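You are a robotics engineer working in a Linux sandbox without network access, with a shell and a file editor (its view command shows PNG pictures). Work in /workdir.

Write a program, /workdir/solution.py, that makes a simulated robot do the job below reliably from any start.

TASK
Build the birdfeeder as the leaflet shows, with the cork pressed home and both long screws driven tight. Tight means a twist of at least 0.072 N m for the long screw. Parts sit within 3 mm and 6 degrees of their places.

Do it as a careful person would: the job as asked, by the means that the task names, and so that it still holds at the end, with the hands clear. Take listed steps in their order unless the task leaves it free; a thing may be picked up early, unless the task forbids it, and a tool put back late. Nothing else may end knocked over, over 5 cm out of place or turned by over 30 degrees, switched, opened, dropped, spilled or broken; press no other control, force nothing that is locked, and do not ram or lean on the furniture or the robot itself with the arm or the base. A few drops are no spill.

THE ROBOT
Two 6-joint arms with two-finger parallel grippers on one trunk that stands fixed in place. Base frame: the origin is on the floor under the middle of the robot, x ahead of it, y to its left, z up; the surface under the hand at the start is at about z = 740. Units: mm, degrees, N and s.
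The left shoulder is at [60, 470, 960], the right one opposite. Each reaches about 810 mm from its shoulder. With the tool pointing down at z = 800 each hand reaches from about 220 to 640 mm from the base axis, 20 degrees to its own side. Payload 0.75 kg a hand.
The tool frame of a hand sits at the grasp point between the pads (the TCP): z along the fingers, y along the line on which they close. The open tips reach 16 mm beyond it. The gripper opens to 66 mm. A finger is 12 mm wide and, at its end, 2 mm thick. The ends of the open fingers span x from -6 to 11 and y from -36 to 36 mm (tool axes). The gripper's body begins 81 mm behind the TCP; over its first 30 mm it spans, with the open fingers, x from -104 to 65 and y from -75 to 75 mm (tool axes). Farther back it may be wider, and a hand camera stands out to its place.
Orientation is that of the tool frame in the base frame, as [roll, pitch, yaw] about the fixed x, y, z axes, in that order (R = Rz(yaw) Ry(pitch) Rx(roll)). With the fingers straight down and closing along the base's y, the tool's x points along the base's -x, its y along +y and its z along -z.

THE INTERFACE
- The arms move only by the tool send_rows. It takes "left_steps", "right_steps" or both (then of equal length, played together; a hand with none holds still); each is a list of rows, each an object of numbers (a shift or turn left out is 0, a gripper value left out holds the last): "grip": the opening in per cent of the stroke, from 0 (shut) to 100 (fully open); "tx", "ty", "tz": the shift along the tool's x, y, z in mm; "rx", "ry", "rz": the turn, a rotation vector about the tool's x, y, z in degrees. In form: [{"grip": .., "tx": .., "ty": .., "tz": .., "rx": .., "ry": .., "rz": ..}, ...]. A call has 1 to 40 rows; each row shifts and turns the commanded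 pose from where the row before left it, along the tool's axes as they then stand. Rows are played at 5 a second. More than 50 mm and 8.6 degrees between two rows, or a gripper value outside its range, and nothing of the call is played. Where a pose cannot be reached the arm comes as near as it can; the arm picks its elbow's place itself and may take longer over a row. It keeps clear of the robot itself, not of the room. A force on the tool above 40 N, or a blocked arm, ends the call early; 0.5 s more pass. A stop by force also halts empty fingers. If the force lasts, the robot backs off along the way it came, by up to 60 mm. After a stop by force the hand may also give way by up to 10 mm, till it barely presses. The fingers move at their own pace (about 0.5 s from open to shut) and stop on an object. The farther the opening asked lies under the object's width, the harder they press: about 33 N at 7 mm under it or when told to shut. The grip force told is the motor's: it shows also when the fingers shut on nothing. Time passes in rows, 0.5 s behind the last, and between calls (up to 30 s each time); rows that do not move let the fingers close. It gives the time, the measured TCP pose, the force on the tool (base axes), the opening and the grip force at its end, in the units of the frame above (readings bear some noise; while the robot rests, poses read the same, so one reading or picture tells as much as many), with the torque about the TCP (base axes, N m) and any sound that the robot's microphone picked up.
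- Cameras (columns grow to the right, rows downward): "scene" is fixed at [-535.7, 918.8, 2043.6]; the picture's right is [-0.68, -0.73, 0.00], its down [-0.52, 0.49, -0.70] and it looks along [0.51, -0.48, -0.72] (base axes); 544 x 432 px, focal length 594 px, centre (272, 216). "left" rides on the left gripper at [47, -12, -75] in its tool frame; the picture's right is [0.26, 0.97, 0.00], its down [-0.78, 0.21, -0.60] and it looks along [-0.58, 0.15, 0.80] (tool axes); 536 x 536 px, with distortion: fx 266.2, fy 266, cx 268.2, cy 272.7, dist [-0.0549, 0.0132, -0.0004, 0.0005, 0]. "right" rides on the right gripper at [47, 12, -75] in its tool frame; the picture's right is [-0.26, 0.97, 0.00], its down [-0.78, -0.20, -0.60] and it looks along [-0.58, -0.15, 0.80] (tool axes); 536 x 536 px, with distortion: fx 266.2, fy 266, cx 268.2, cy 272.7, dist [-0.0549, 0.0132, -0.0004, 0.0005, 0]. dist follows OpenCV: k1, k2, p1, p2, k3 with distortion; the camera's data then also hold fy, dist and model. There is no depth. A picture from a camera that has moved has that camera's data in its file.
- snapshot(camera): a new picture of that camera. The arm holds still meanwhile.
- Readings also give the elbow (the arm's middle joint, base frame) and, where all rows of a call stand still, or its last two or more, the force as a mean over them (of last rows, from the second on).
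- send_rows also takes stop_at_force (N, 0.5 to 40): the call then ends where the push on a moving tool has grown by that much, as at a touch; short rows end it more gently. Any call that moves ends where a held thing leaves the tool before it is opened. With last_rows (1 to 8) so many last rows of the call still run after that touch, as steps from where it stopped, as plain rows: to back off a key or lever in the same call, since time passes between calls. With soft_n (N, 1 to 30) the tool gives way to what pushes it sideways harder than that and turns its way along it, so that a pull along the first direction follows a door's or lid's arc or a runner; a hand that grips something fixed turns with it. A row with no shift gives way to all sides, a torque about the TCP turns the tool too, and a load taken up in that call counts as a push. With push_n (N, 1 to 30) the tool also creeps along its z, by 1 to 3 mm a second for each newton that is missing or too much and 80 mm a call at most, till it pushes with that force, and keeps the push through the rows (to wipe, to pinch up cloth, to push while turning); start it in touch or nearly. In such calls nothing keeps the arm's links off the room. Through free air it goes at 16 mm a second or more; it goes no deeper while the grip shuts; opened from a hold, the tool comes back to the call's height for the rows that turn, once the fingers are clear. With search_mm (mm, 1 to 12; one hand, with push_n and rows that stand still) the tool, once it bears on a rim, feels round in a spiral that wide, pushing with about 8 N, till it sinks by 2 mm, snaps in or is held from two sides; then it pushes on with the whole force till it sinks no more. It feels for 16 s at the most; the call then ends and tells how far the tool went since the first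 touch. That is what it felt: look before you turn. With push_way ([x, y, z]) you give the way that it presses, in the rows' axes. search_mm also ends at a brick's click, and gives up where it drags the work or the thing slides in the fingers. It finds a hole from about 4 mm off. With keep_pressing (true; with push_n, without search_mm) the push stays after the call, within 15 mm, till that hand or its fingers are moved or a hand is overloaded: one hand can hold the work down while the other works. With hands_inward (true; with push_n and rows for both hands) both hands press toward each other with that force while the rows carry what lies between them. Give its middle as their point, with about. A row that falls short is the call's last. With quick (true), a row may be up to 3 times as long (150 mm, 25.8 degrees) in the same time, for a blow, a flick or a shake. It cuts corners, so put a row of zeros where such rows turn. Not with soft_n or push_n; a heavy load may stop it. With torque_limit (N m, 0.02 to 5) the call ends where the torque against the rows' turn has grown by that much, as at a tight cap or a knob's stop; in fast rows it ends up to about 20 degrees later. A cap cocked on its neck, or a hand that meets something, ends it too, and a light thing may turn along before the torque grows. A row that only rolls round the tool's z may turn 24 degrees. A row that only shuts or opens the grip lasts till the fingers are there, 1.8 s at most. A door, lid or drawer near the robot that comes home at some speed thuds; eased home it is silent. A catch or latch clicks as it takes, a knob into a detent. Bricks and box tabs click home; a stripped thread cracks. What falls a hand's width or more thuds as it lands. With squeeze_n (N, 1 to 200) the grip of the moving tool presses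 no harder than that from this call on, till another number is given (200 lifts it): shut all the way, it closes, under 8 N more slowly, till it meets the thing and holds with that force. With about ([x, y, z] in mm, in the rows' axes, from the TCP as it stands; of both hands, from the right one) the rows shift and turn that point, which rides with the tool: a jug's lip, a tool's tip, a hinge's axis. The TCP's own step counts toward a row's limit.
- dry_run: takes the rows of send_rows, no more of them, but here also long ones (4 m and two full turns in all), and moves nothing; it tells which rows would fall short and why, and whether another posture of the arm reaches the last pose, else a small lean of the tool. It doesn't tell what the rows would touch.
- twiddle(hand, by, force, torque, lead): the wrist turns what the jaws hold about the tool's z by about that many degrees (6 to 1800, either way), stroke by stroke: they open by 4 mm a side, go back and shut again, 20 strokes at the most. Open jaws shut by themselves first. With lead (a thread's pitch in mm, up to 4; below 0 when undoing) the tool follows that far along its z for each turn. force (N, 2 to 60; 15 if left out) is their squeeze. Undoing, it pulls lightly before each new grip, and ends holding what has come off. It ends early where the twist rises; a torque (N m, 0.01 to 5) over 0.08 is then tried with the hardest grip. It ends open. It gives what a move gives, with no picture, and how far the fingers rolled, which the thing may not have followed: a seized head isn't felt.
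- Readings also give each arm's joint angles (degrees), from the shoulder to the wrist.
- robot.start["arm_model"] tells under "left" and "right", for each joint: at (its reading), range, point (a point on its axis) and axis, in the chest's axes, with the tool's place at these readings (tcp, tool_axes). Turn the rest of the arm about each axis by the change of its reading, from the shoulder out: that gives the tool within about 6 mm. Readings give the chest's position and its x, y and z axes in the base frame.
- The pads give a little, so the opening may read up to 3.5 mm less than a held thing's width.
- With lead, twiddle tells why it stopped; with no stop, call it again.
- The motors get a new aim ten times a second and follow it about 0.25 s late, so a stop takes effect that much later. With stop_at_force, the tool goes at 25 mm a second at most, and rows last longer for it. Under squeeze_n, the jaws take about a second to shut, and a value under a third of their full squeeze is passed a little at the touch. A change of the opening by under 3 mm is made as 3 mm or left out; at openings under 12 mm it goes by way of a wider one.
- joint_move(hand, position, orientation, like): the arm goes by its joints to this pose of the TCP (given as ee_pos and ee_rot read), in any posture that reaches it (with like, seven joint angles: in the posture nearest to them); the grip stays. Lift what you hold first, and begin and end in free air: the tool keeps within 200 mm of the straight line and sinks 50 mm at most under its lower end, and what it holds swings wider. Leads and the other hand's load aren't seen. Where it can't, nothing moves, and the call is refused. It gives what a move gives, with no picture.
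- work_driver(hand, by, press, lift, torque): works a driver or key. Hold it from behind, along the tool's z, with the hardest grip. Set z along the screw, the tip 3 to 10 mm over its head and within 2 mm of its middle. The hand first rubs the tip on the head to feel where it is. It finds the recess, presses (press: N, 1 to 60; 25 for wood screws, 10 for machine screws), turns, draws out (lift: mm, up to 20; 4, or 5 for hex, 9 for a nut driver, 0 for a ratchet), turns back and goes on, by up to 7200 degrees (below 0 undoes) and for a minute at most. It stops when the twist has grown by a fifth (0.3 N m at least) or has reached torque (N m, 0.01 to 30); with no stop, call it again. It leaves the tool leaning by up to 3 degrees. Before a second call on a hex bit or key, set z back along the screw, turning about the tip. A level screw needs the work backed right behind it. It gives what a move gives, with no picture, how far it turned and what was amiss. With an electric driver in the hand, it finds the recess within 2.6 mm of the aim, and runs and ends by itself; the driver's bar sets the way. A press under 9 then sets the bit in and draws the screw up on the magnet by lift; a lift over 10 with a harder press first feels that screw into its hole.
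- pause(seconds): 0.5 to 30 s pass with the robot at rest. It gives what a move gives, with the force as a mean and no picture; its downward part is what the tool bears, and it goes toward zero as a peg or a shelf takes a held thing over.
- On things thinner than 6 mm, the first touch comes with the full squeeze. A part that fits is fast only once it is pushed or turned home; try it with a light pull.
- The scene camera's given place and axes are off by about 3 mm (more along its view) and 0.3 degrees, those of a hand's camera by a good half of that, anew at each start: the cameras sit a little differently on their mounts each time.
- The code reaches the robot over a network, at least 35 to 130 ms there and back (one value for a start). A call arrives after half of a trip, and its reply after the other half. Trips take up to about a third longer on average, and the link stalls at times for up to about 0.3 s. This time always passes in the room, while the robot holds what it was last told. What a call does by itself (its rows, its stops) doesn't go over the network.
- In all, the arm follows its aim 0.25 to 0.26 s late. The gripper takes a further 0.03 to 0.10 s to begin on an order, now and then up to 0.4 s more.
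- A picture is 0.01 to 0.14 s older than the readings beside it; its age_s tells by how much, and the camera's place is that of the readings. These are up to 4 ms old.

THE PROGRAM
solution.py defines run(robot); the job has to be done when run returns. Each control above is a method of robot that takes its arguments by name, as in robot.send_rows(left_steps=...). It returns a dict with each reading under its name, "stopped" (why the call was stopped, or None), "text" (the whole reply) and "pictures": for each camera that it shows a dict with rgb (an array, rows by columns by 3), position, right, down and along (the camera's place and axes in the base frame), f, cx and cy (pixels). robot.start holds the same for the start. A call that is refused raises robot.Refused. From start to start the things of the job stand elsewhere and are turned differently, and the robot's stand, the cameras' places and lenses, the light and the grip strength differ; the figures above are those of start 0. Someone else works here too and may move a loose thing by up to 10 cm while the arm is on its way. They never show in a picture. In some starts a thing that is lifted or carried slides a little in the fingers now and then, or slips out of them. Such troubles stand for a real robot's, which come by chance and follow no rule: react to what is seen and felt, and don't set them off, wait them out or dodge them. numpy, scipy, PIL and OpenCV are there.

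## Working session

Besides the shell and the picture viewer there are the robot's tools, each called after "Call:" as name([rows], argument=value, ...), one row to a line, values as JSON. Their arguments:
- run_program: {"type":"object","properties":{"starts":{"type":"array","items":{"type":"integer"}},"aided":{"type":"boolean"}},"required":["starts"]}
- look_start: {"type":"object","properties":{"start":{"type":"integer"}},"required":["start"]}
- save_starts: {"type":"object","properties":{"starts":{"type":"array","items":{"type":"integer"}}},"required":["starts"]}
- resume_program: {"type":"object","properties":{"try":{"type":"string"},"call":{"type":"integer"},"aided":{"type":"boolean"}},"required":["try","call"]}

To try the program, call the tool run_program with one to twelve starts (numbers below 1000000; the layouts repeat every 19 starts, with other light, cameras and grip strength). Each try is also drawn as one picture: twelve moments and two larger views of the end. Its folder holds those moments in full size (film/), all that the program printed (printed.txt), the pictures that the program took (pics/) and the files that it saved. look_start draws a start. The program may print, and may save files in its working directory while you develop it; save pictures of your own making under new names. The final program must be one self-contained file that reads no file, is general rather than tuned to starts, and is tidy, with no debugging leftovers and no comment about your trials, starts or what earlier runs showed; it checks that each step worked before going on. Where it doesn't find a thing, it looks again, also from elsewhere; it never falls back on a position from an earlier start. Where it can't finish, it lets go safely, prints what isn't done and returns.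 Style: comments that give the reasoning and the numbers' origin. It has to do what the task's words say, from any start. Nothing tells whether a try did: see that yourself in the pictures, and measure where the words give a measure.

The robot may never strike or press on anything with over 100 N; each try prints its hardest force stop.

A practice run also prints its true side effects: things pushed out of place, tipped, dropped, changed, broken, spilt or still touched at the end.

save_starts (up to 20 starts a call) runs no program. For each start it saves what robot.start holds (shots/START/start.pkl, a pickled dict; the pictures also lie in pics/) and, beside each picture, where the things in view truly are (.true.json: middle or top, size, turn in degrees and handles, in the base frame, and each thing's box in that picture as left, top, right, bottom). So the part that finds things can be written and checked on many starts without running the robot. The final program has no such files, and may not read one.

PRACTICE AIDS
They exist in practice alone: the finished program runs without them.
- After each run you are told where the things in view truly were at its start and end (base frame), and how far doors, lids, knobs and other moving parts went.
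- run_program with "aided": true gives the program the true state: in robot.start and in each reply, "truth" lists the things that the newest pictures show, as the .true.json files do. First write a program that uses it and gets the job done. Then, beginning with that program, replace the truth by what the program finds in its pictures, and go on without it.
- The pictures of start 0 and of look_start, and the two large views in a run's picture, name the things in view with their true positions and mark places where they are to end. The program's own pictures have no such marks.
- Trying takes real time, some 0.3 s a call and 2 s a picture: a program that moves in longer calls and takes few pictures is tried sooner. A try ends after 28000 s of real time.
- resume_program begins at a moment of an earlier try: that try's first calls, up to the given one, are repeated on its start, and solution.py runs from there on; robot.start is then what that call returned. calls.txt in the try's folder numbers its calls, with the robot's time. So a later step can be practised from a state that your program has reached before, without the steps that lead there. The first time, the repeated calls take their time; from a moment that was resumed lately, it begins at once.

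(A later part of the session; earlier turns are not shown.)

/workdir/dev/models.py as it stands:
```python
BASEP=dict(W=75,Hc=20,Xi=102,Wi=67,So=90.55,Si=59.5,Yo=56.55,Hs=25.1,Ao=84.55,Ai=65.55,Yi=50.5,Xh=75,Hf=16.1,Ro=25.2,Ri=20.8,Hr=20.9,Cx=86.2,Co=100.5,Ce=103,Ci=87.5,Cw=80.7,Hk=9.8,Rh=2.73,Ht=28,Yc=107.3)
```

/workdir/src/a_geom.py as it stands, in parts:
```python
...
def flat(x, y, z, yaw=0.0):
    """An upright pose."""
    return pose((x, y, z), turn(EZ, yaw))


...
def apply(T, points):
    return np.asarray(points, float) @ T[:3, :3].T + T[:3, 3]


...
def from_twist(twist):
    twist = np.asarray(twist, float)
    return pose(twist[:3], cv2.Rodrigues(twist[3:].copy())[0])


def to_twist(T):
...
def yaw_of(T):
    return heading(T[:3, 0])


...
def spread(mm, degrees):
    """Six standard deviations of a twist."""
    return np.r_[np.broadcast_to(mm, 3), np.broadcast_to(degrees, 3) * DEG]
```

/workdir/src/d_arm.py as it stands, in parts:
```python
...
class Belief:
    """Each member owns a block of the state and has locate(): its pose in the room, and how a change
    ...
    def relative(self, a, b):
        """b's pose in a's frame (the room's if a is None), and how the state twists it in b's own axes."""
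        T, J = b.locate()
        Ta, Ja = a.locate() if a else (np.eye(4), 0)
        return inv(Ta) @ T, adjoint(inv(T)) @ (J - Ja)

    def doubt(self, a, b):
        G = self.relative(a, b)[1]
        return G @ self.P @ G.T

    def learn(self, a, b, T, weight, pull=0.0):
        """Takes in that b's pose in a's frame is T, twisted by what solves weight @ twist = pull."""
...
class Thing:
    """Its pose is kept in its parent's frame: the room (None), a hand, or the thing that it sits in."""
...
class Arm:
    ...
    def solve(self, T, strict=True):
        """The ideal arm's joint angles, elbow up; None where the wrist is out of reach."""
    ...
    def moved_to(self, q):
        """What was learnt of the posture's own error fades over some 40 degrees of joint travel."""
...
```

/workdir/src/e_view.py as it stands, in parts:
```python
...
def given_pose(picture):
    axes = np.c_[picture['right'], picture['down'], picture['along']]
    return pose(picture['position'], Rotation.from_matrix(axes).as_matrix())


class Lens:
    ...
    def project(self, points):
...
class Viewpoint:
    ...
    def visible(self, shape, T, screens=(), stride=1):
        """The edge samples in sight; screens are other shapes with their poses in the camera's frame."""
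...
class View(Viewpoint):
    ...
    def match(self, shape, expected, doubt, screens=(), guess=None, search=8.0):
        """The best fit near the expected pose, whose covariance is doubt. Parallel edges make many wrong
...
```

```bash
cd /workdir; cat dev/xlib.py
```

```text
import numpy as np, pickle, os, sys, time, cv2
from scipy.spatial.transform import Rotation as Rot
def rpy(R): return [float(v) for v in Rot.from_matrix(R).as_euler('xyz',degrees=True)]
def Rz(a): return Rot.from_euler('z',a,degrees=True).as_matrix()
def Ry(a): return Rot.from_euler('y',a,degrees=True).as_matrix()
def Rx(a): return Rot.from_euler('x',a,degrees=True).as_matrix()
DOWN=np.diag([-1.,1,-1])
CAMP={'left':np.array([47,-12,-75.]),'right':np.array([47,12,-75.])}
CAMR={'left':np.array([[0.26,0.97,0],[-0.78,0.21,-0.60],[-0.58,0.15,0.80]]).T,'right':np.array([[-0.26,0.97,0],[-0.78,-0.2,-0.60],[-0.58,-0.15,0.80]]).T}
def view_pose(hand,T,D,yaw,pitch,roll=0,uv=(268,150)):
    R=Rz(yaw)@Ry(-pitch)@Rx(roll)@DOWN
    d=np.array([(uv[0]-268)/266,(uv[1]-272)/266,1]);d/=np.linalg.norm(d)
    d=R@CAMR[hand]@d
    c=np.array(T)-D*d
    return c-R@CAMP[hand],R
class Log:
    def __init__(s,robot): s.robot=robot; s.log=[('start',{},robot.start)]; s.last=robot.start; s.Refused=robot.Refused; s.start=robot.start
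    def __getattr__(s,n):
        def f(**k):
            r=getattr(s.robot,n)(**k); s.log.append((n,k,r))
            if 'left_ee_pos' in r: s.last=r
            return r
        return f
    def save(s): pickle.dump(s.log,open('log.pkl','wb'))
```

View /workdir/start0/pics/000_scene.png

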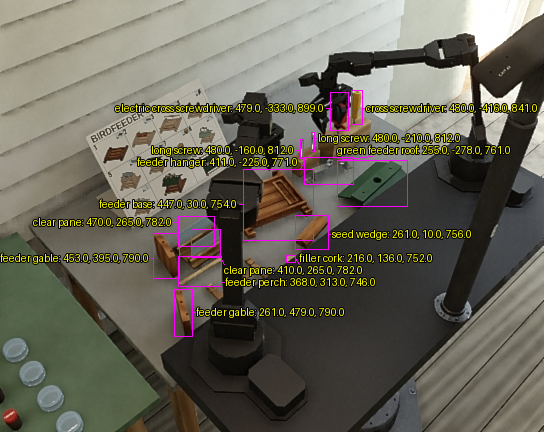

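```bash
cd /workdir && ls tmp runs/006_start5 runs/006_start5/* | head -120; cat tmp/tile.py tmp/crop.py tmp/dump.py; cat dev/rect.py; python -c "
import pickle
L=pickle.load(open('tmp/lay.pkl','rb'))
print(type(L)); 
x=L[0] if not isinstance(L,dict) else L[list(L)[0]]
print(x)
"
```

```text
runs/006_start5/calls.txt
runs/006_start5/film.png
runs/006_start5/log.pkl
runs/006_start5/printed.txt
runs/006_start5/solution.py

runs/006_start5:
calls.txt
film
film.png
log.pkl
p
pics
printed.txt
solution.py

runs/006_start5/film:
00_0s.png
01_22s.png
02_38s.png
03_61s.png
04_80s.png
05_104s.png
06_124s.png
07_155s.png
08_182s.png
09_225s.png
10_265s.png
11_316s.png

runs/006_start5/p:
000l.png
000r.png
000s.png
004.png
007.png
010.png
013.png
016.png
019.png
022.png
025.png
028.png
031.png
034.png
037.png
041.png
044.png
047.png
050.png
053.png
056.png
059.png
062.png
067.png
070.png
073.png
076.png
079.png
082.png
085.png
090.png
093.png
096.png
099.png
102.png
107.png
110.png
113.png
116.png
121.png
124.png
127.png
130.png
133.png
138.png
141.png
144.png
149.png
152.png
155.png
158.png
161.png
164.png
167.png
170.png
173.png
176.png
179.png
182.png
186.png
189.png
192.png
195.png
198.png
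201.png
204.png
207.png
212.png
215.png
218.png
221.png
224.png
227.png
230.png
235.png
238.png
241.png
244.png
250.png
253.png
256.png
259.png
262.png
267.png
270.png
273.png
278.png
281.png
284.png
import cv2,sys,numpy as np,os
# usage: tile.py out cols scale rot files...
out,cols,scale,rot=sys.argv[1],int(sys.argv[2]),float(sys.argv[3]),int(sys.argv[4])
ims=[]
for f in sys.argv[5:]:
    im=cv2.imread(f)
    if rot: im=im[::-1,::-1].copy()
    im=cv2.resize(im,None,fx=scale,fy=scale,interpolation=cv2.INTER_CUBIC if scale>=1 else cv2.INTER_AREA)
    cv2.putText(im,os.path.basename(f)[:-4],(3,14),0,0.5,(0,255,255),1)
    ims.append(im)
H=max(i.shape[0] for i in ims);W=max(i.shape[1] for i in ims)
ims=[cv2.copyMakeBorder(i,0,H-i.shape[0],0,W-i.shape[1],0) for i in ims]
while len(ims)%cols: ims.append(ims[0]*0)
cv2.imwrite(out,np.vstack([np.hstack(ims[i:i+cols]) for i in range(0,len(ims),cols)]))
import cv2,sys,numpy as np
# crop.py out scale  file x0 y0 x1 y1 [file x0 ...]   (picture shown unrotated, ticks in px)
out=sys.argv[1];s=int(sys.argv[2]);a=sys.argv[3:];ims=[]
for i in range(0,len(a),5):
    im=cv2.imread(a[i]);x0,y0,x1,y1=map(int,a[i+1:i+5])
    c=cv2.resize(im[y0:y1,x0:x1],None,fx=s,fy=s,interpolation=cv2.INTER_CUBIC)
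    for x in range((x0+19)//20*20,x1,20):
        X=int((x-x0+.5)*s);cv2.line(c,(X,0),(X,6),(255,255,0));cv2.putText(c,str(x),(X-12,18),0,.4,(255,255,0))
        for y in range((y0+19)//20*20,y1,20): cv2.circle(c,(X,int((y-y0+.5)*s)),1,(255,255,0),-1)
    for y in range((y0+19)//20*20,y1,20):
        Y=int((y-y0+.5)*s);cv2.putText(c,str(y),(2,Y+4),0,.4,(255,255,0))
    ims.append(c)
W=max(i.shape[1] for i in ims)
cv2.imwrite(out,np.vstack([cv2.copyMakeBorder(i,0,4,0,W-i.shape[1],0) for i in ims]))
import pickle,sys,cv2,os
run=sys.argv[1]
L=pickle.load(open(run+'/log.pkl','rb'))
os.makedirs(run+'/p',exist_ok=True)
for i,(n,k,r) in enumerate(L):
    for c,p in r.get('pictures',{}).items():
        cv2.imwrite(f'{run}/p/{i:03d}{c[0] if i==0 else ""}.png',p['rgb'][:,:,::-1])
exec(open('/workdir/dev/eba.py').read()); exec(open('/workdir/dev/kin0.py').read()); exec(open('/workdir/dev/models.py').read())
L=pickle.load(open('/workdir/runs/006_start5/log.pkl','rb')); CAL=pickle.load(open('/workdir/tmp/cams_006_start5.pkl','rb')); cams=CAL['cams']
def rect(i,T,ax,val,u0,u1,v0,v1,s=4,g=10,gain=1):
    "plane ax=val of frame T; u,v = remaining axes in order; v up"
    v=View(pic(L,i)); U,V=np.meshgrid(u0+(np.arange(int((u1-u0)*s))+.5)/s,v1-(np.arange(int((v1-v0)*s))+.5)/s)
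    P=np.insert(np.c_[U.ravel(),V.ravel()],ax,val,1); px=v.project(apply(inv(cams[i])@T,P)).astype(np.float32).reshape(*U.shape,2)
    im=cv2.remap(v.rgb[:,:,::-1].copy(),px[...,0],px[...,1],cv2.INTER_CUBIC); im=cv2.convertScaleAbs(im,alpha=gain)
    for a in range(-(-u0//g)*g,u1,g):
        for b in range(-(-v0//g)*g,v1,g): cv2.circle(im,(int((a-u0)*s),int((v1-b)*s)),1+(a==0 or b==0),(255,255,0),-1)
        if a%(2*g)==0: cv2.putText(im,str(a),(int((a-u0)*s)-8,10),0,.35,(0,255,255))
    for b in range(-(-v0//g)*g,v1,g):
        if b%(2*g)==0: cv2.putText(im,str(b),(1,int((v1-b)*s)+3),0,.35,(0,255,255))
    cv2.putText(im,f'{i} {"xyz"[ax]}={val}',(20,im.shape[0]-5),0,.45,(0,0,255)); return im
def pack(ims,out,W=1700):
    rows=[[]]
    for im in ims:
        if sum(i.shape[1]+4 for i in rows[-1])+im.shape[1]>W: rows.append([])
        rows[-1].append(im)
    R=[]
    for r in rows:
        h=max(i.shape[0] for i in r); x=np.hstack([cv2.copyMakeBorder(i,0,h-i.shape[0]+4,0,4,0) for i in r]); R.append(cv2.copyMakeBorder(x,0,0,0,W+4-x.shape[1],0))
    cv2.imwrite(out,np.vstack(R))
TG=flat(309,494,740,-82);TW=flat(255,87,740,-109);TR=flat(262,-273,740,-93);TH=flat(428,-191,740,-85);TC=flat(403,250,740);TP=flat(460,315,740,-90);TS=flat(530,-135,740,-90);TD=flat(530,-283,740,-90)
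<class 'dict'>
[{'name': 'feeder base', 'centre': [447.0, 30.0, 754.0], 'size': [220.0, 215.0, 28.0], 'yaw': -104.0, 'tilt': 0, 'foot_top_z': [740.0, 768.0], 'box': [67, 97, 245, 287]}, {'name': 'seed wedge', 'centre': [261.0, 10.0, 756.0], 'size': [118.0, 40.0, 32.0], 'yaw': -78.0, 'tilt': 0, 'foot_top_z': [740.0, 772.0], 'box': [68, 32, 186, 81]}, {'name': 'feeder gable', 'centre': [453.0, 395.0, 790.0], 'size': [18.0, 100.0, 100.0], 'yaw': -99.0, 'tilt': 0, 'foot_top_z': [740.0, 840.0], 'box': [350, 224, 414, 275]}, {'name': 'clear pane', 'centre': [410.0, 265.0, 782.0], 'size': [143.0, 3.0, 68.0], 'yaw': -90.0, 'tilt': 0, 'foot_top_z': [748.0, 816.0], 'box': [260, 209, 358, 243]}, {'name': 'feeder perch', 'centre': [215.0, 283.0, 746.0], 'size': [204.0, 12.0, 12.0], 'yaw': -91.0, 'tilt': 11, 'foot_top_z': [739.0, 753.0], 'box': [282, 38, 442, 99]}, {'name': 'feeder gable', 'centre': [261.0, 479.0, 790.0], 'size': [18.0, 100.0, 100.0], 'yaw': -115.0, 'tilt': 0, 'foot_top_z': [740.0, 840.0], 'box': [443, 109, 545, 198]}, {'name': 'clear pane', 'centre': [470.0, 265.0, 782.0], 'size': [143.0, 3.0, 68.0], 'yaw': -90.0, 'tilt': 0, 'foot_top_z': [748.0, 816.0], 'box': [253, 245, 345, 278]}, {'name': 'feeder perch', 'centre': [368.0, 313.0, 746.0], 'size': [204.0, 12.0, 12.0], 'yaw': -92.0, 'tilt': 34, 'foot_top_z': [738.0, 754.0], 'box': [278, 174, 405, 214]}, {'name': 'green feeder roof', 'centre': [255.0, -278.0, 761.0], 'size': [220.0, 148.0, 42.0], 'yaw': -84.0, 'tilt': 0, 'foot_top_z': [740.0, 782.0]}, {'name': 'feeder hanger', 'centre': [411.0, -225.0, 771.0], 'size': [176.0, 24.0, 62.0], 'yaw': -105.0, 'tilt': 0, 'foot_top_z': [740.0, 802.0], 'box': [-8, 162, 37, 186]}, {'name': 'filler cork', 'centre': [216.0, 136.0, 752.0], 'size': [34.0, 34.0, 24.0], 'yaw': 28.0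, 'tilt': 0, 'foot_top_z': [740.0, 764.0], 'box': [227, 13, 259, 54]}, {'name': 'long screw', 'centre': [480.0, -160.0, 812.0], 'size': [9.0, 9.0, 132.0], 'yaw': -90.0, 'tilt': 0, 'foot_top_z': [746.0, 878.0]}, {'name': 'long screw', 'centre': [480.0, -210.0, 812.0], 'size': [9.0, 9.0, 132.0], 'yaw': -90.0, 'tilt': 0, 'foot_top_z': [746.0, 878.0]}, {'name': 'electric cross screwdriver', 'centre': [479.0, -333.0, 899.0], 'size': [42.0, 42.0, 134.0], 'yaw': -90.0, 'tilt': 0, 'foot_top_z': [832.0, 966.0]}, {'name': 'cross screwdriver', 'centre': [480.0, -416.0, 841.0], 'size': [32.0, 28.0, 190.0], 'yaw': -90.0, 'tilt': 1, 'foot_top_z': [746.0, 936.0]}]
```

```bash
cd /workdir && python tmp/tile.py tmp/t.png 3 1 1 runs/006_start5/p/{004,016,041,067,090,121,149,212,235}.png && ls runs/003_start0 runs/003_start0/pics runs/004_start5 runs/004_start5/p* | head -80
```

```text
runs/004_start5/printed.txt

runs/003_start0:
calls.txt
film
film.png
log.pkl
pics
printed.txt
solution.py

runs/003_start0/pics:
000_left.json
000_left.png
000_right.json
000_right.png
000_scene.json
000_scene.png
008_left.json
008_left.png
010_left.json
010_left.png
012_left.json
012_left.png
014_left.json
014_left.png
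017_left.json
017_left.png
019_left.json
019_left.png

runs/004_start5:
calls.txt
film
film.png
log.pkl
p
pics
printed.txt
solution.py

runs/004_start5/p:
000l.png
000r.png
000s.png
004.png
006.png
008.png
010.png
012.png
014.png
016.png
018.png
020.png
022.png
025.png
027.png
029.png
033.png
035.png
037.png
039.png
042.png
044.png
046.png
050.png
052.png
054.png
056.png
058.png
062.png
064.png
066.png
068.png
070.png
074.png
076.png
078.png
080.png
084.png
```

View /workdir/tmp/t.png

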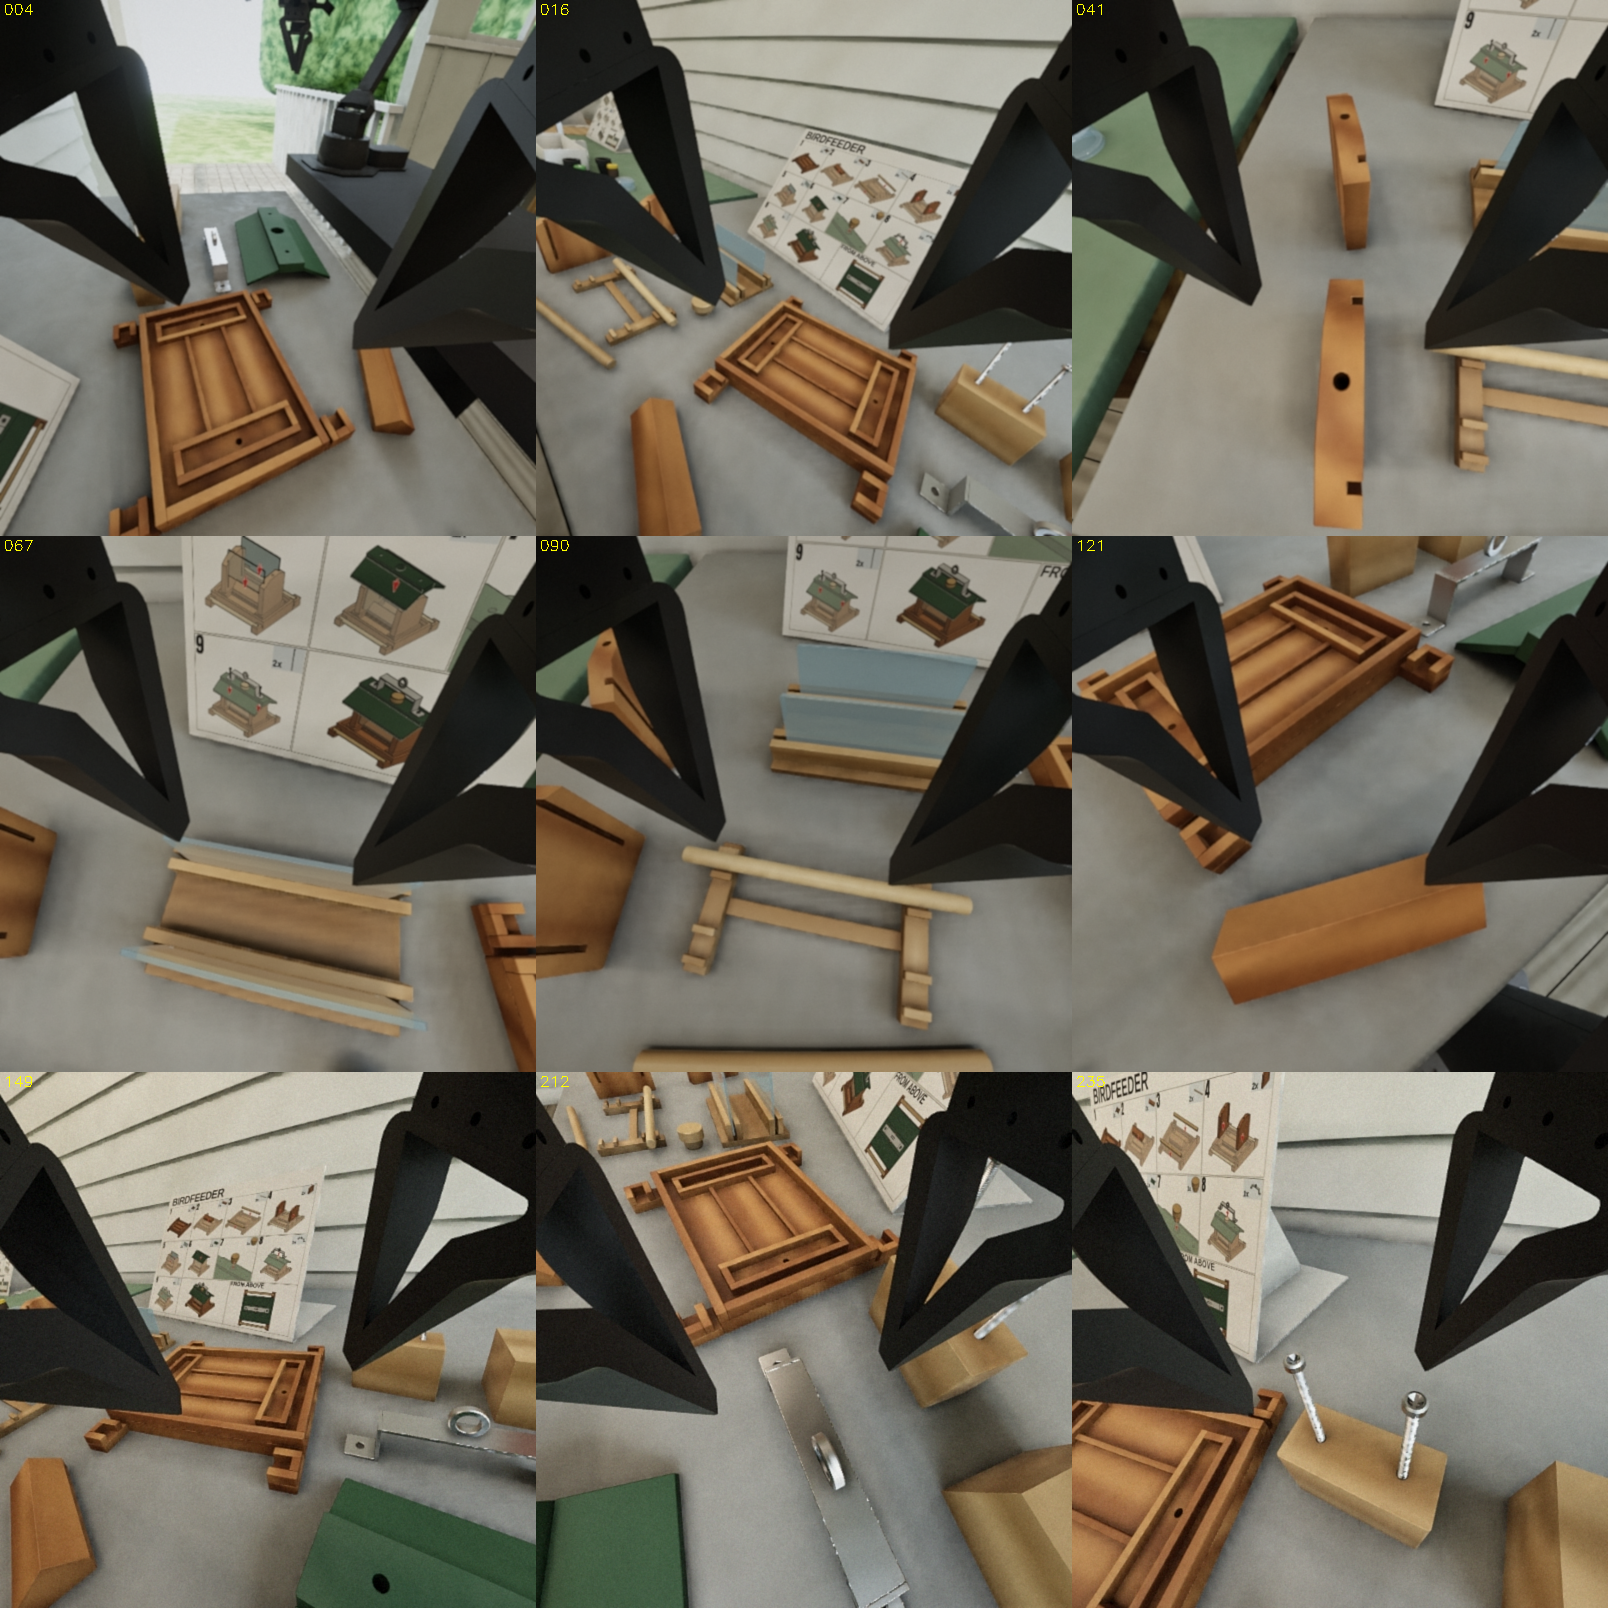

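```bash
cd /workdir && cat > dev/lib.py <<'E'
import os
os.environ.setdefault('OMP_NUM_THREADS','1'); os.environ.setdefault('OPENBLAS_NUM_THREADS','1')
import glob, pickle, time, sys
for _f in sorted(glob.glob('/workdir/src/*.py')):
    exec(compile(open(_f).read(), _f, 'exec'))
np.set_printoptions(precision=2, suppress=True, linewidth=170)
cv2.setNumThreads(1)
def overlay(view, items, scale=2, rot=True, label=''):
    "items: (shape, T in camera frame, screens, colour)"
    im=np.clip(view.image,0,255).astype(np.uint8)[:,:,::-1]
    im=cv2.resize(im,None,fx=scale,fy=scale,interpolation=cv2.INTER_CUBIC)
    for shape,T,screens,col in items:
        rows=view.visible(shape,T,screens)
        if len(rows):
            for u,v in (view.lens.project(apply(T,rows[:,:3]))+.5)*scale-.5:
                im[min(int(round(v)),im.shape[0]-1),min(int(round(u)),im.shape[1]-1)]=col
    if rot: im=im[::-1,::-1].copy()
    cv2.putText(im,label,(3,14),0,0.5,(0,255,255),1)
    return im
def sheet(ims,cols,out):
    ims=list(ims)
    H=max(i.shape[0] for i in ims);W=max(i.shape[1] for i in ims)
    ims=[cv2.copyMakeBorder(i,0,H-i.shape[0],0,W-i.shape[1],0) for i in ims]
    while len(ims)%cols: ims.append(ims[0]*0)
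    cv2.imwrite(out,np.vstack([np.hstack(ims[i:i+cols]) for i in range(0,len(ims),cols)]))
def tw(T):
    t=to_twist(T); return np.r_[t[:3],t[3:]/DEG]
def sds(P):
    t=np.sqrt(np.diag(P)); return np.r_[t[:3],t[3:]/DEG]
E
cat > dev/t1.py <<'E'
exec(open('/workdir/dev/lib.py').read())
L=pickle.load(open('/workdir/runs/006_start5/log.pkl','rb')); cams=pickle.load(open('/workdir/tmp/cams_006_start5.pkl','rb'))['cams']
start=L[0][2]
B=Belief(); arms={n:Arm(B,n,start) for n in ('left','right')}
base=Thing(B,BASE,flat(443,48,740,-79),spread((20,20,0.1),(0.02,0.02,10)))
def view(i):
    (n,p),=L[i][2]['pictures'].items(); a=arms[n]
    a.moved_to(a.solve(given_pose(p)@inv(a.mount),strict=False))
    return View(a,p,a.q,66)
for i in list(range(4,38,3))+list(range(149,183,3)):
    t0=time.time(); v=view(i); t1=time.time()
    exp=B.relative(v,base)[0]; D=B.doubt(v,base)
    guess=inv(cams[i])@flat(443,48,740,-79)@from_twist([3,-2,2,0.01,0,0.01]) if np.sqrt(D[0,0])>3 or np.sqrt(D[1,1])>3 else None
    m=v.match(BASE.shape,exp,D,guess=guess); t2=time.time()
    print(i,'sd',sds(D),'inn',tw(inv(exp)@m.T),'sup %.2f len %d'%(m.support,m.length),'grain %.1f'%v.grain,'t %.2f %.2f'%(t1-t0,t2-t1))
    B.learn(v,base,m.T,m.weight,m.pull)
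for a in arms.values(): print(a.error[:12],a.error[12:15],a.error[15:18]/DEG,a.error[18:21],a.error[21:24]/DEG)
print(base.T[:3,3],yaw_of(base.T),sds(B.doubt(None,base)))
ims=[]
for kind,T,idx in [(GABLE,flat(309,494,740,-82),range(41,63,3)),(PANE_RACK,flat(490,315,740,-90),range(67,86,3)),(PANE,flat(460,315,748,-90),range(67,86,3)),(PERCH,flat(244,327,746,-78),range(90,103,3)),(PERCH_RACK,flat(320,340,740,-90),range(90,103,3)),(CORK,flat(403,250,740),range(107,117,3)),(WEDGE,flat(255,87,740,-109),range(121,134,3)),(ROOF,flat(262,-273,740,-93),range(189,208,3)),(HANGER,flat(428,-191,740,-85),range(212,231,3)),(SCREW_BLOCK,flat(530,-135,740,-90),range(235,245,3)),(SCREW,flat(530,-110,746,-90),range(235,245,3)),(DRIVER,flat(529,-283,758,-90),[250,253,256,259,262,267,270,273]),(DRIVER_BLOCK,flat(530,-324.5,740,-90),[250,253,256,259,262,267,270,273])]:
    th=Thing(B,kind,T@flat(1.5,-1.5,0,1.5 if kind not in (CORK,SCREW) else 0),spread((3,3,0.2),(0.1,0.1,3)) if kind not in (SCREW,DRIVER) else spread((3,3,1),1))
    print(kind.name)
    for i in idx:
        v=view(i); exp=B.relative(v,th)[0]; D=B.doubt(v,th); t1=time.time()
        m=v.match(kind.shape,exp,D); t2=time.time()
        if m is None: print(i,None); continue
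        print(' ',i,'sd',sds(D),'inn',tw(inv(exp)@m.T),'sup %.2f len %d'%(m.support,m.length),'t %.2f'%(t2-t1))
        if m.support>0.25: B.learn(v,th,m.T,m.weight,m.pull)
    print('  =>',tw(inv(T)@th.T),sds(B.doubt(None,th)))
E
python dev/t1.py
```

```text
4 sd [27.97 29.31 11.76  2.68  2.52 10.34] inn [-7.3  -3.96  0.55 -2.13  0.44  2.61] sup 0.46 len 1498 grain 1.5 t 0.01 0.06
7 sd [4.   3.78 3.58 0.57 1.33 0.56] inn [ 9.72 -4.97  2.66  0.02 -1.9  -0.42] sup 0.67 len 1282 grain 1.1 t 0.00 0.04
10 sd [0.97 0.62 0.46 0.13 0.16 0.08] inn [ 0.66 -0.08 -0.36 -0.01 -0.06 -0.01] sup 0.69 len 1857 grain 1.1 t 0.00 0.01
13 sd [1.03 1.03 0.6  0.17 0.17 0.1 ] inn [-1.2  -3.16 -0.88 -0.25  0.02  0.04] sup 0.67 len 1800 grain 1.3 t 0.00 0.04
16 sd [0.31 0.39 0.31 0.09 0.11 0.06] inn [0.45 0.54 0.45 0.04 0.07 0.03] sup 0.68 len 1827 grain 1.4 t 0.00 0.01
19 sd [0.55 0.56 0.43 0.14 0.1  0.08] inn [-0.72 -0.37  0.06 -0.02  0.07 -0.04] sup 0.46 len 1451 grain 1.5 t 0.00 0.01
22 sd [0.63 0.48 0.48 0.12 0.09 0.07] inn [-1.09  1.04  0.48  0.1  -0.03  0.02] sup 0.44 len 1527 grain 1.5 t 0.00 0.01
25 sd [0.43 0.61 0.44 0.1  0.08 0.05] inn [-0.34 -1.82 -0.12 -0.07 -0.02 -0.05] sup 0.43 len 870 grain 2.0 t 0.00 0.01
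28 sd [0.42 0.4  0.38 0.08 0.07 0.06] inn [-1.24  1.02  0.51  0.01 -0.01 -0.08] sup 0.37 len 1434 grain 1.8 t 0.00 0.01
31 sd [0.46 0.45 0.35 0.08 0.08 0.05] inn [ 0.81  0.92  0.21  0.03 -0.03  0.03] sup 0.72 len 2698 grain 1.0 t 0.00 0.01
34 sd [0.5  0.57 0.47 0.09 0.07 0.05] inn [-0.52 -0.21 -0.56  0.01  0.05 -0.  ] sup 0.31 len 385 grain 1.5 t 0.00 0.01
37 sd [0.42 0.38 0.37 0.07 0.06 0.05] inn [-0.76  0.7  -0.37  0.04  0.1   0.  ] sup 0.27 len 756 grain 1.3 t 0.00 0.01
149 sd [19.34 12.49 15.63  2.05  2.85  2.92] inn [11.87  3.92 -9.64  1.6  -4.97  4.19] sup 0.68 len 1344 grain 1.8 t 0.00 0.04
152 sd [2.81 3.73 2.55 0.53 0.21 0.44] inn [ 1.58 -2.11 -0.63 -0.09 -0.13  0.05] sup 0.70 len 1423 grain 1.8 t 0.00 0.04
155 sd [0.59 0.87 1.   0.09 0.09 0.08] inn [ 0.59  0.29 -0.26 -0.03  0.01 -0.02] sup 0.71 len 1052 grain 1.7 t 0.00 0.01
158 sd [1.59 1.91 1.17 0.14 0.25 0.2 ] inn [-0.97 -1.06  0.53 -0.04  0.06  0.18] sup 0.73 len 1378 grain 2.1 t 0.00 0.04
161 sd [0.83 0.96 0.54 0.13 0.12 0.1 ] inn [ 0.26 -0.74 -0.63 -0.11 -0.09 -0.03] sup 0.73 len 2036 grain 2.3 t 0.00 0.01
164 sd [0.38 0.4  0.41 0.07 0.07 0.05] inn [-0.03 -0.02 -0.04  0.   -0.01  0.03] sup 0.75 len 2555 grain 2.4 t 0.00 0.01
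167 sd [0.47 0.47 0.43 0.07 0.09 0.06] inn [-0.28 -0.13  0.01 -0.01  0.03  0.  ] sup 0.74 len 1587 grain 1.8 t 0.00 0.01
170 sd [0.53 0.5  0.44 0.09 0.08 0.07] inn [-0.21 -0.28 -0.01 -0.03  0.01  0.01] sup 0.71 len 2233 grain 2.5 t 0.00 0.01
173 sd [0.51 0.54 0.42 0.08 0.08 0.06] inn [-0.03  0.37  0.12  0.03  0.    0.02] sup 0.75 len 1821 grain 1.7 t 0.00 0.01
176 sd [0.38 0.38 0.36 0.07 0.07 0.05] inn [-0.03 -0.16 -0.3  -0.03  0.01 -0.  ] sup 0.72 len 1517 grain 1.8 t 0.00 0.01
179 sd [0.44 0.52 0.49 0.07 0.06 0.05] inn [ 0.26  0.39  0.06  0.02 -0.   -0.02] sup 0.71 len 1141 grain 2.3 t 0.00 0.01
182 sd [0.43 0.44 0.36 0.07 0.07 0.06] inn [ 0.1  -0.21 -0.01  0.02 -0.03  0.01] sup 0.72 len 1997 grain 2.4 t 0.00 0.01
[-0.26 -0.37  1.14 -0.91 -0.94 -3.02 -0.06  0.09 -0.04  0.04 -0.01  0.04] [-0.29 -1.7  -1.64] [-0.1  -0.33  0.02] [1.92 2.09 0.01] [-0.19  0.22  0.15]
[-0.39  0.02 -0.15  2.98 -2.29  2.54  0.02 -0.03  0.   -0.01  0.03 -0.01] [-0.96  1.56  1.82] [ 0.15  0.1  -0.03] [-0.39 -0.4  -1.07] [0.08 0.05 0.06]
[446.14  55.51 740.  ] -78.78442634008674 [3.22 2.73 0.1  0.02 0.02 0.28]
gable
  41 sd [4.33 4.61 0.64 0.17 0.16 3.01] inn [-5.17 -1.19 -1.8  -0.05 -0.12 -1.1 ] sup 0.52 len 355 t 0.03
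  44 sd [0.5  0.53 0.45 0.16 0.16 0.11] inn [-0.04 -2.12 -0.85 -0.02  0.04  0.07] sup 0.49 len 519 t 0.03
  47 sd [0.52 0.5  0.39 0.11 0.1  0.09] inn [-0.6  -2.14 -0.2  -0.09 -0.    0.04] sup 0.66 len 866 t 0.03
  50 sd [0.36 0.36 0.29 0.09 0.08 0.08] inn [ 1.74 -0.9  -0.26 -0.05 -0.03 -0.01] sup 0.55 len 731 t 0.03
  53 sd [0.38 0.39 0.32 0.09 0.08 0.08] inn [ 1.75  0.05 -0.13  0.01  0.07 -0.01] sup 0.59 len 373 t 0.03
  56 sd [0.46 0.42 0.36 0.09 0.11 0.08] inn [ 0.1   1.74  0.11  0.05 -0.07 -0.05] sup 0.47 len 440 t 0.03
  59 sd [0.4  0.39 0.33 0.09 0.09 0.08] inn [ 1.29  1.69  0.09  0.07 -0.06  0.04] sup 0.52 len 518 t 0.03
  62 sd [0.33 0.33 0.29 0.08 0.07 0.08] inn [ 0.68  0.36 -0.19  0.01 -0.08  0.06] sup 0.38 len 346 t 0.03
  => [ 0.07 -0.07 -0.24  0.06  0.03  0.52] [2.11 2.24 0.18 0.07 0.07 0.25]
pane rack
  67 sd [3.83 3.65 0.45 0.13 0.12 3.01] inn [-3.99  2.25  0.99  0.14  0.04 -0.82] sup 0.47 len 1256 t 0.04
  70 sd [0.57 0.69 0.4  0.12 0.13 0.1 ] inn [-0.35 -0.16 -0.19 -0.02 -0.1   0.07] sup 0.48 len 1236 t 0.03
  73 sd [0.49 0.44 0.36 0.1  0.1  0.08] inn [-0.33  0.83  0.71  0.09 -0.04  0.11] sup 0.53 len 1250 t 0.01
  76 sd [0.37 0.38 0.34 0.09 0.08 0.06] inn [ 0.37  0.72  0.47  0.06 -0.03 -0.01] sup 0.31 len 696 t 0.01
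  79 sd [0.38 0.38 0.34 0.09 0.08 0.06] inn [ 0.09 -0.77  0.07 -0.01  0.02 -0.01] sup 0.38 len 901 t 0.01
  82 sd [0.34 0.34 0.31 0.09 0.08 0.06] inn [ 0.47 -0.76  0.67  0.   -0.06 -0.  ] sup 0.28 len 650 t 0.01
  85 sd [0.39 0.38 0.33 0.09 0.08 0.07] inn [ 0.63  0.36  0.19  0.04 -0.05 -0.03] sup 0.34 len 923 t 0.01
  => [-1.    0.24  0.36  0.13 -0.14  0.65] [1.85 1.69 0.16 0.07 0.06 0.23]
pane
  67 sd [3.52 3.46 0.41 0.12 0.12 3.01] inn [-2.32  1.53 -0.08 -0.19 -0.01 -0.94] sup 0.46 len 414 t 0.03
  70 sd [0.74 0.53 0.39 0.11 0.12 0.13] inn [-0.18  0.1  -0.05  0.03 -0.05  0.05] sup 0.38 len 344 t 0.03
  73 sd [0.48 0.43 0.36 0.1  0.1  0.1 ] inn [-0.21  0.09  0.46 -0.11  0.01 -0.01] sup 0.40 len 311 t 0.03
  76 sd [0.39 0.37 0.36 0.09 0.1  0.09] inn [ 0.03  0.53 -0.11 -0.01 -0.01  0.  ] sup 0.46 len 319 t 0.00
  79 sd [0.39 0.37 0.35 0.09 0.1  0.08] inn [ 0.   -0.3  -0.06  0.01 -0.   -0.01] sup 0.39 len 270 t 0.02
  82 sd [0.39 0.35 0.35 0.09 0.1  0.07] inn [-0.02 -0.61  0.15 -0.01  0.    0.01] sup 0.38 len 288 t 0.00
  85 sd [0.4  0.38 0.36 0.09 0.09 0.07] inn [ 0.5   0.09 -0.04 -0.01 -0.03 -0.01] sup 0.35 len 297 t 0.00
  => [-0.3  -0.23  0.05 -0.18 -0.05  0.56] [1.55 1.47 0.16 0.07 0.08 0.23]
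perch
  90 sd [3.37 3.36 0.41 0.12 0.12 3.01] inn [ 2.72  1.84 -0.03  0.   -0.01 -0.87] sup 0.64 len 247 t 0.02
  93 sd [0.61 0.48 0.43 0.12 0.12 0.13] inn [ 0.03  0.95 -0.03  0.02 -0.01  0.05] sup 0.63 len 253 t 0.02
  96 sd [0.63 0.39 0.41 0.12 0.11 0.1 ] inn [-0.08  0.23 -0.13  0.01 -0.02 -0.07] sup 0.62 len 294 t 0.00
  99 sd [0.62 0.4  0.4  0.12 0.12 0.1 ] inn [ 0.02 -0.84 -0.02 -0.01 -0.01  0.02] sup 0.41 len 170 t 0.02
  102 sd [0.61 0.39 0.39 0.12 0.11 0.09] inn [-0.02 -0.43  0.35 -0.03 -0.04 -0.04] sup 0.45 len 174 t 0.00
  => [ 3.62  0.23  0.02  0.   -0.06  0.6 ] [1.39 1.34 0.19 0.1  0.09 0.23]
perch rack
  90 sd [3.29 3.3  0.39 0.12 0.12 3.01] inn [-1.29  1.31  0.05  0.01  0.03 -0.93] sup 0.58 len 720 t 0.03
  93 sd [0.44 0.45 0.38 0.12 0.11 0.07] inn [-0.11  0.72  0.17  0.02 -0.05  0.06] sup 0.57 len 701 t 0.00
  96 sd [0.38 0.38 0.34 0.11 0.09 0.06] inn [ 0.86  0.56 -0.08  0.02 -0.05 -0.  ] sup 0.54 len 674 t 0.00
  99 sd [0.39 0.38 0.34 0.1  0.09 0.06] inn [-0.62 -0.69 -0.   -0.02  0.04 -0.  ] sup 0.57 len 678 t 0.00
  102 sd [0.37 0.37 0.33 0.1  0.08 0.06] inn [ 0.76  0.06  0.13  0.02 -0.1  -0.06] sup 0.49 len 627 t 0.00
  => [ 0.64 -0.11  0.04  0.02 -0.08  0.59] [1.21 1.22 0.15 0.08 0.06 0.22]
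cork
  107 sd [3.25 3.27 0.39 0.11 0.12 3.01] inn [-1.39  1.47  0.05 -0.   -0.    0.01] sup 0.65 len 128 t 0.02
  110 sd [0.5  0.56 0.39 0.13 0.12 3.01] inn [ 0.12  0.76 -0.11  0.03 -0.    0.02] sup 0.49 len 116 t 0.02
  113 sd [0.41 0.43 0.36 0.12 0.12 3.01] inn [-0.08 -0.3   0.27 -0.01  0.    0.  ] sup 0.53 len 128 t 0.00
  116 sd [0.41 0.44 0.37 0.12 0.12 3.01] inn [-0.1   0.02 -0.1   0.    0.    0.  ] sup 0.05 len 12 t 0.00
  => [ 0.35 -0.1   0.05 -0.01 -0.01 -0.  ] [1.15 1.18 0.18 0.1  0.1  3.  ]
wedge
  121 sd [3.22 3.32 0.42 0.12 0.12 3.01] inn [-1.62  3.85  0.84 -0.03 -0.01 -0.93] sup 0.33 len 272 t 0.03
  124 sd [0.47 0.45 0.38 0.11 0.12 0.13] inn [ 0.29  0.15  0.7   0.03 -0.02  0.09] sup 0.24 len 224 t 0.02
  127 sd [0.46 0.45 0.38 0.11 0.12 0.13] inn [-0.22  0.69  0.27  0.07 -0.03  0.09] sup 0.33 len 332 t 0.02
  130 sd [0.4  0.4  0.36 0.11 0.11 0.1 ] inn [ 0.65 -0.57  0.77 -0.04  0.02  0.11] sup 0.42 len 455 t 0.03
  133 sd [0.29 0.29 0.3  0.11 0.1  0.08] inn [ 0.08  0.03  0.54  0.01 -0.02  0.01] sup 0.32 len 293 t 0.03
  => [0.2  1.78 0.45 0.03 0.02 0.71] [1.08 1.27 0.17 0.09 0.08 0.22]
roof
  189 sd [3.22 3.74 0.52 0.12 0.12 3.01] inn [-4.72  6.11  0.18  0.01 -0.01 -0.59] sup 0.63 len 672 t 0.03
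  192 sd [0.5  0.49 0.44 0.1  0.11 0.1 ] inn [ 0.31 -0.22 -0.   -0.06 -0.02  0.03] sup 0.71 len 764 t 0.03
  195 sd [0.52 0.53 0.41 0.11 0.12 0.1 ] inn [-0.03  0.06  0.29  0.01  0.04 -0.03] sup 0.63 len 646 t 0.03
  198 sd [0.41 0.41 0.39 0.08 0.09 0.08] inn [ 0.06  0.16  0.08  0.04  0.   -0.01] sup 0.67 len 845 t 0.04
  201 sd [0.46 0.46 0.37 0.09 0.09 0.08] inn [ 0.04  0.05  0.08  0.02 -0.    0.  ] sup 0.67 len 933 t 0.03
  204 sd [0.35 0.38 0.31 0.09 0.08 0.08] inn [-0.25 -0.18 -0.24 -0.01  0.03  0.04] sup 0.60 len 901 t 0.01
  207 sd [0.42 0.43 0.36 0.09 0.09 0.09] inn [-0.06 -0.08 -0.24  0.01  0.05  0.03] sup 0.71 len 1065 t 0.01
  => [-2.64  2.32  0.04 -0.    0.01  0.78] [1.04 1.77 0.17 0.05 0.05 0.18]
hanger
  212 sd [3.2  3.41 0.44 0.12 0.12 3.01] inn [-4.12  3.45  0.07 -0.05  0.03 -1.55] sup 0.42 len 389 t 0.03
  215 sd [0.54 0.5  0.39 0.11 0.12 0.11] inn [ 0.33 -0.09 -0.17  0.06 -0.01 -0.  ] sup 0.40 len 600 t 0.03
  218 sd [0.39 0.39 0.36 0.09 0.09 0.08] inn [-0.67  0.41 -0.12 -0.04 -0.   -0.04] sup 0.34 len 468 t 0.03
  221 sd [0.49 0.39 0.35 0.09 0.09 0.08] inn [-0.65  0.06  0.06  0.06 -0.05  0.11] sup 0.41 len 568 t 0.03
  224 sd [0.36 0.35 0.33 0.08 0.08 0.06] inn [-0.01  0.06  0.16  0.02  0.01  0.03] sup 0.49 len 559 t 0.01
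  227 sd [0.34 0.33 0.33 0.08 0.08 0.06] inn [-0.22 -0.37 -0.14 -0.04  0.05  0.06] sup 0.37 len 403 t 0.01
  230 sd [0.33 0.33 0.31 0.09 0.08 0.06] inn [-0.14 -0.06  0.08 -0.    0.    0.05] sup 0.29 len 456 t 0.01
  => [-2.44  0.96 -0.03  0.    0.01 -0.09] [1.01 1.4  0.16 0.06 0.06 0.17]
screw block
  235 sd [3.23 3.28 0.43 0.12 0.11 3.  ] inn [-5.37  3.28 -0.38  0.02 -0.02 -1.25] sup 0.60 len 304 t 0.02
  238 sd [0.46 0.48 0.37 0.12 0.11 0.21] inn [-0.03  1.01  0.12  0.06 -0.01 -0.04] sup 0.56 len 318 t 0.02
  241 sd [0.46 0.45 0.36 0.11 0.11 0.17] inn [-1.15  0.38  0.41  0.04  0.03 -0.02] sup 0.40 len 245 t 0.02
  244 sd [0.39 0.4  0.35 0.11 0.1  0.14] inn [-0.5  -0.79  0.16 -0.01 -0.01  0.01] sup 0.38 len 201 t 0.00
  => [-3.59  1.07  0.02  0.06 -0.03  0.08] [1.08 1.18 0.17 0.09 0.08 0.19]
screw
  235 sd [3.2  3.22 1.06 1.   1.   1.01] inn [-3.49  0.4  -0.18 -0.43 -0.28  0.03] sup 0.42 len 129 t 0.03
  238 sd [1.49 1.36 0.94 0.56 0.62 1.01] inn [-1.24  0.2  -1.53 -0.11 -0.23  0.02] sup 0.32 len 134 t 0.03
  241 sd [0.97 1.13 0.56 0.45 0.39 1.01] inn [-0.24 -0.47  0.24  0.08  0.    0.02] sup 0.28 len 115 t 0.03
  244 sd [0.94 1.01 0.46 0.41 0.38 1.01] inn [-0.12 -0.11  0.3   0.1   0.06  0.  ] sup 0.23 len 79 t 0.03
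  => [-2.36 -1.04 -1.38 -0.46 -0.5   0.  ] [1.26 1.34 0.38 0.41 0.38 1.  ]
driver
  250 sd [3.19 3.33 1.07 1.   1.   1.01] inn [-5.19  1.93 -0.37 -0.95  1.3  -0.89] sup 0.71 len 171 t 0.03
  253 sd [0.78 1.02 0.97 0.36 0.21 0.55] inn [ 0.3  -0.56 -0.04 -0.18  0.03 -0.11] sup 0.70 len 235 t 0.01
  256 sd [0.59 0.7  0.45 0.25 0.14 0.44] inn [ 0.17  0.25 -0.04 -0.04 -0.05 -0.3 ] sup 0.55 len 261 t 0.01
  259 sd [0.55 0.63 0.47 0.19 0.12 0.3 ] inn [ 0.4   0.09 -0.2   0.03 -0.    0.28] sup 0.49 len 241 t 0.01
  262 sd [0.49 0.55 0.45 0.15 0.1  0.26] inn [-0.27  0.2  -0.15  0.1   0.02  0.01] sup 0.58 len 235 t 0.01
  267 sd [0.51 0.51 0.46 0.13 0.09 0.23] inn [ 0.05 -0.01  0.81  0.02 -0.   -0.01] sup 0.62 len 252 t 0.01
  270 sd [0.43 0.5  0.39 0.13 0.08 0.22] inn [-0.26  0.24 -0.09 -0.01 -0.01 -0.08] sup 0.54 len 284 t 0.01
  273 sd [0.46 0.5  0.41 0.12 0.08 0.21] inn [ 0.77  0.34  0.06  0.01 -0.01  0.06] sup 0.54 len 282 t 0.01
  => [-2.65 -0.03 -0.27 -1.05  1.25  0.46] [0.97 1.26 0.28 0.11 0.08 0.24]
driver block
  250 sd [3.17 3.3  0.43 0.12 0.12 3.  ] inn [-2.32 -2.16 -0.65  0.01  0.06 -1.27] sup 0.38 len 253 t 0.04
  253 sd [0.43 0.44 0.4  0.12 0.11 0.13] inn [ 0.24  0.31 -0.61  0.01  0.05  0.03] sup 0.41 len 275 t 0.00
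  256 sd [0.43 0.44 0.37 0.11 0.11 0.11] inn [ 0.05  0.2  -0.07  0.01  0.04 -0.01] sup 0.43 len 271 t 0.00
  259 sd [0.46 0.47 0.39 0.11 0.11 0.1 ] inn [-0.25  0.11 -0.36  0.02 -0.01 -0.02] sup 0.32 len 207 t 0.00
  262 sd [0.44 0.44 0.38 0.11 0.1  0.09] inn [-0.05  0.07  0.03  0.01 -0.   -0.01] sup 0.32 len 127 t 0.00
  267 sd [0.45 0.44 0.4  0.11 0.1  0.09] inn [ 0.21  0.52  0.32  0.05 -0.    0.01] sup 0.42 len 210 t 0.00
  270 sd [0.4  0.42 0.37 0.11 0.1  0.09] inn [-0.04  0.21 -0.01  0.01  0.02  0.04] sup 0.46 len 223 t 0.00
  273 sd [0.43 0.43 0.39 0.11 0.09 0.09] inn [-0.36  0.38  0.02  0.05 -0.   -0.03] sup 0.38 len 184 t 0.00
  => [-0.3  -2.7  -0.28  0.12  0.06  0.25] [0.91 1.21 0.17 0.09 0.07 0.15]
```

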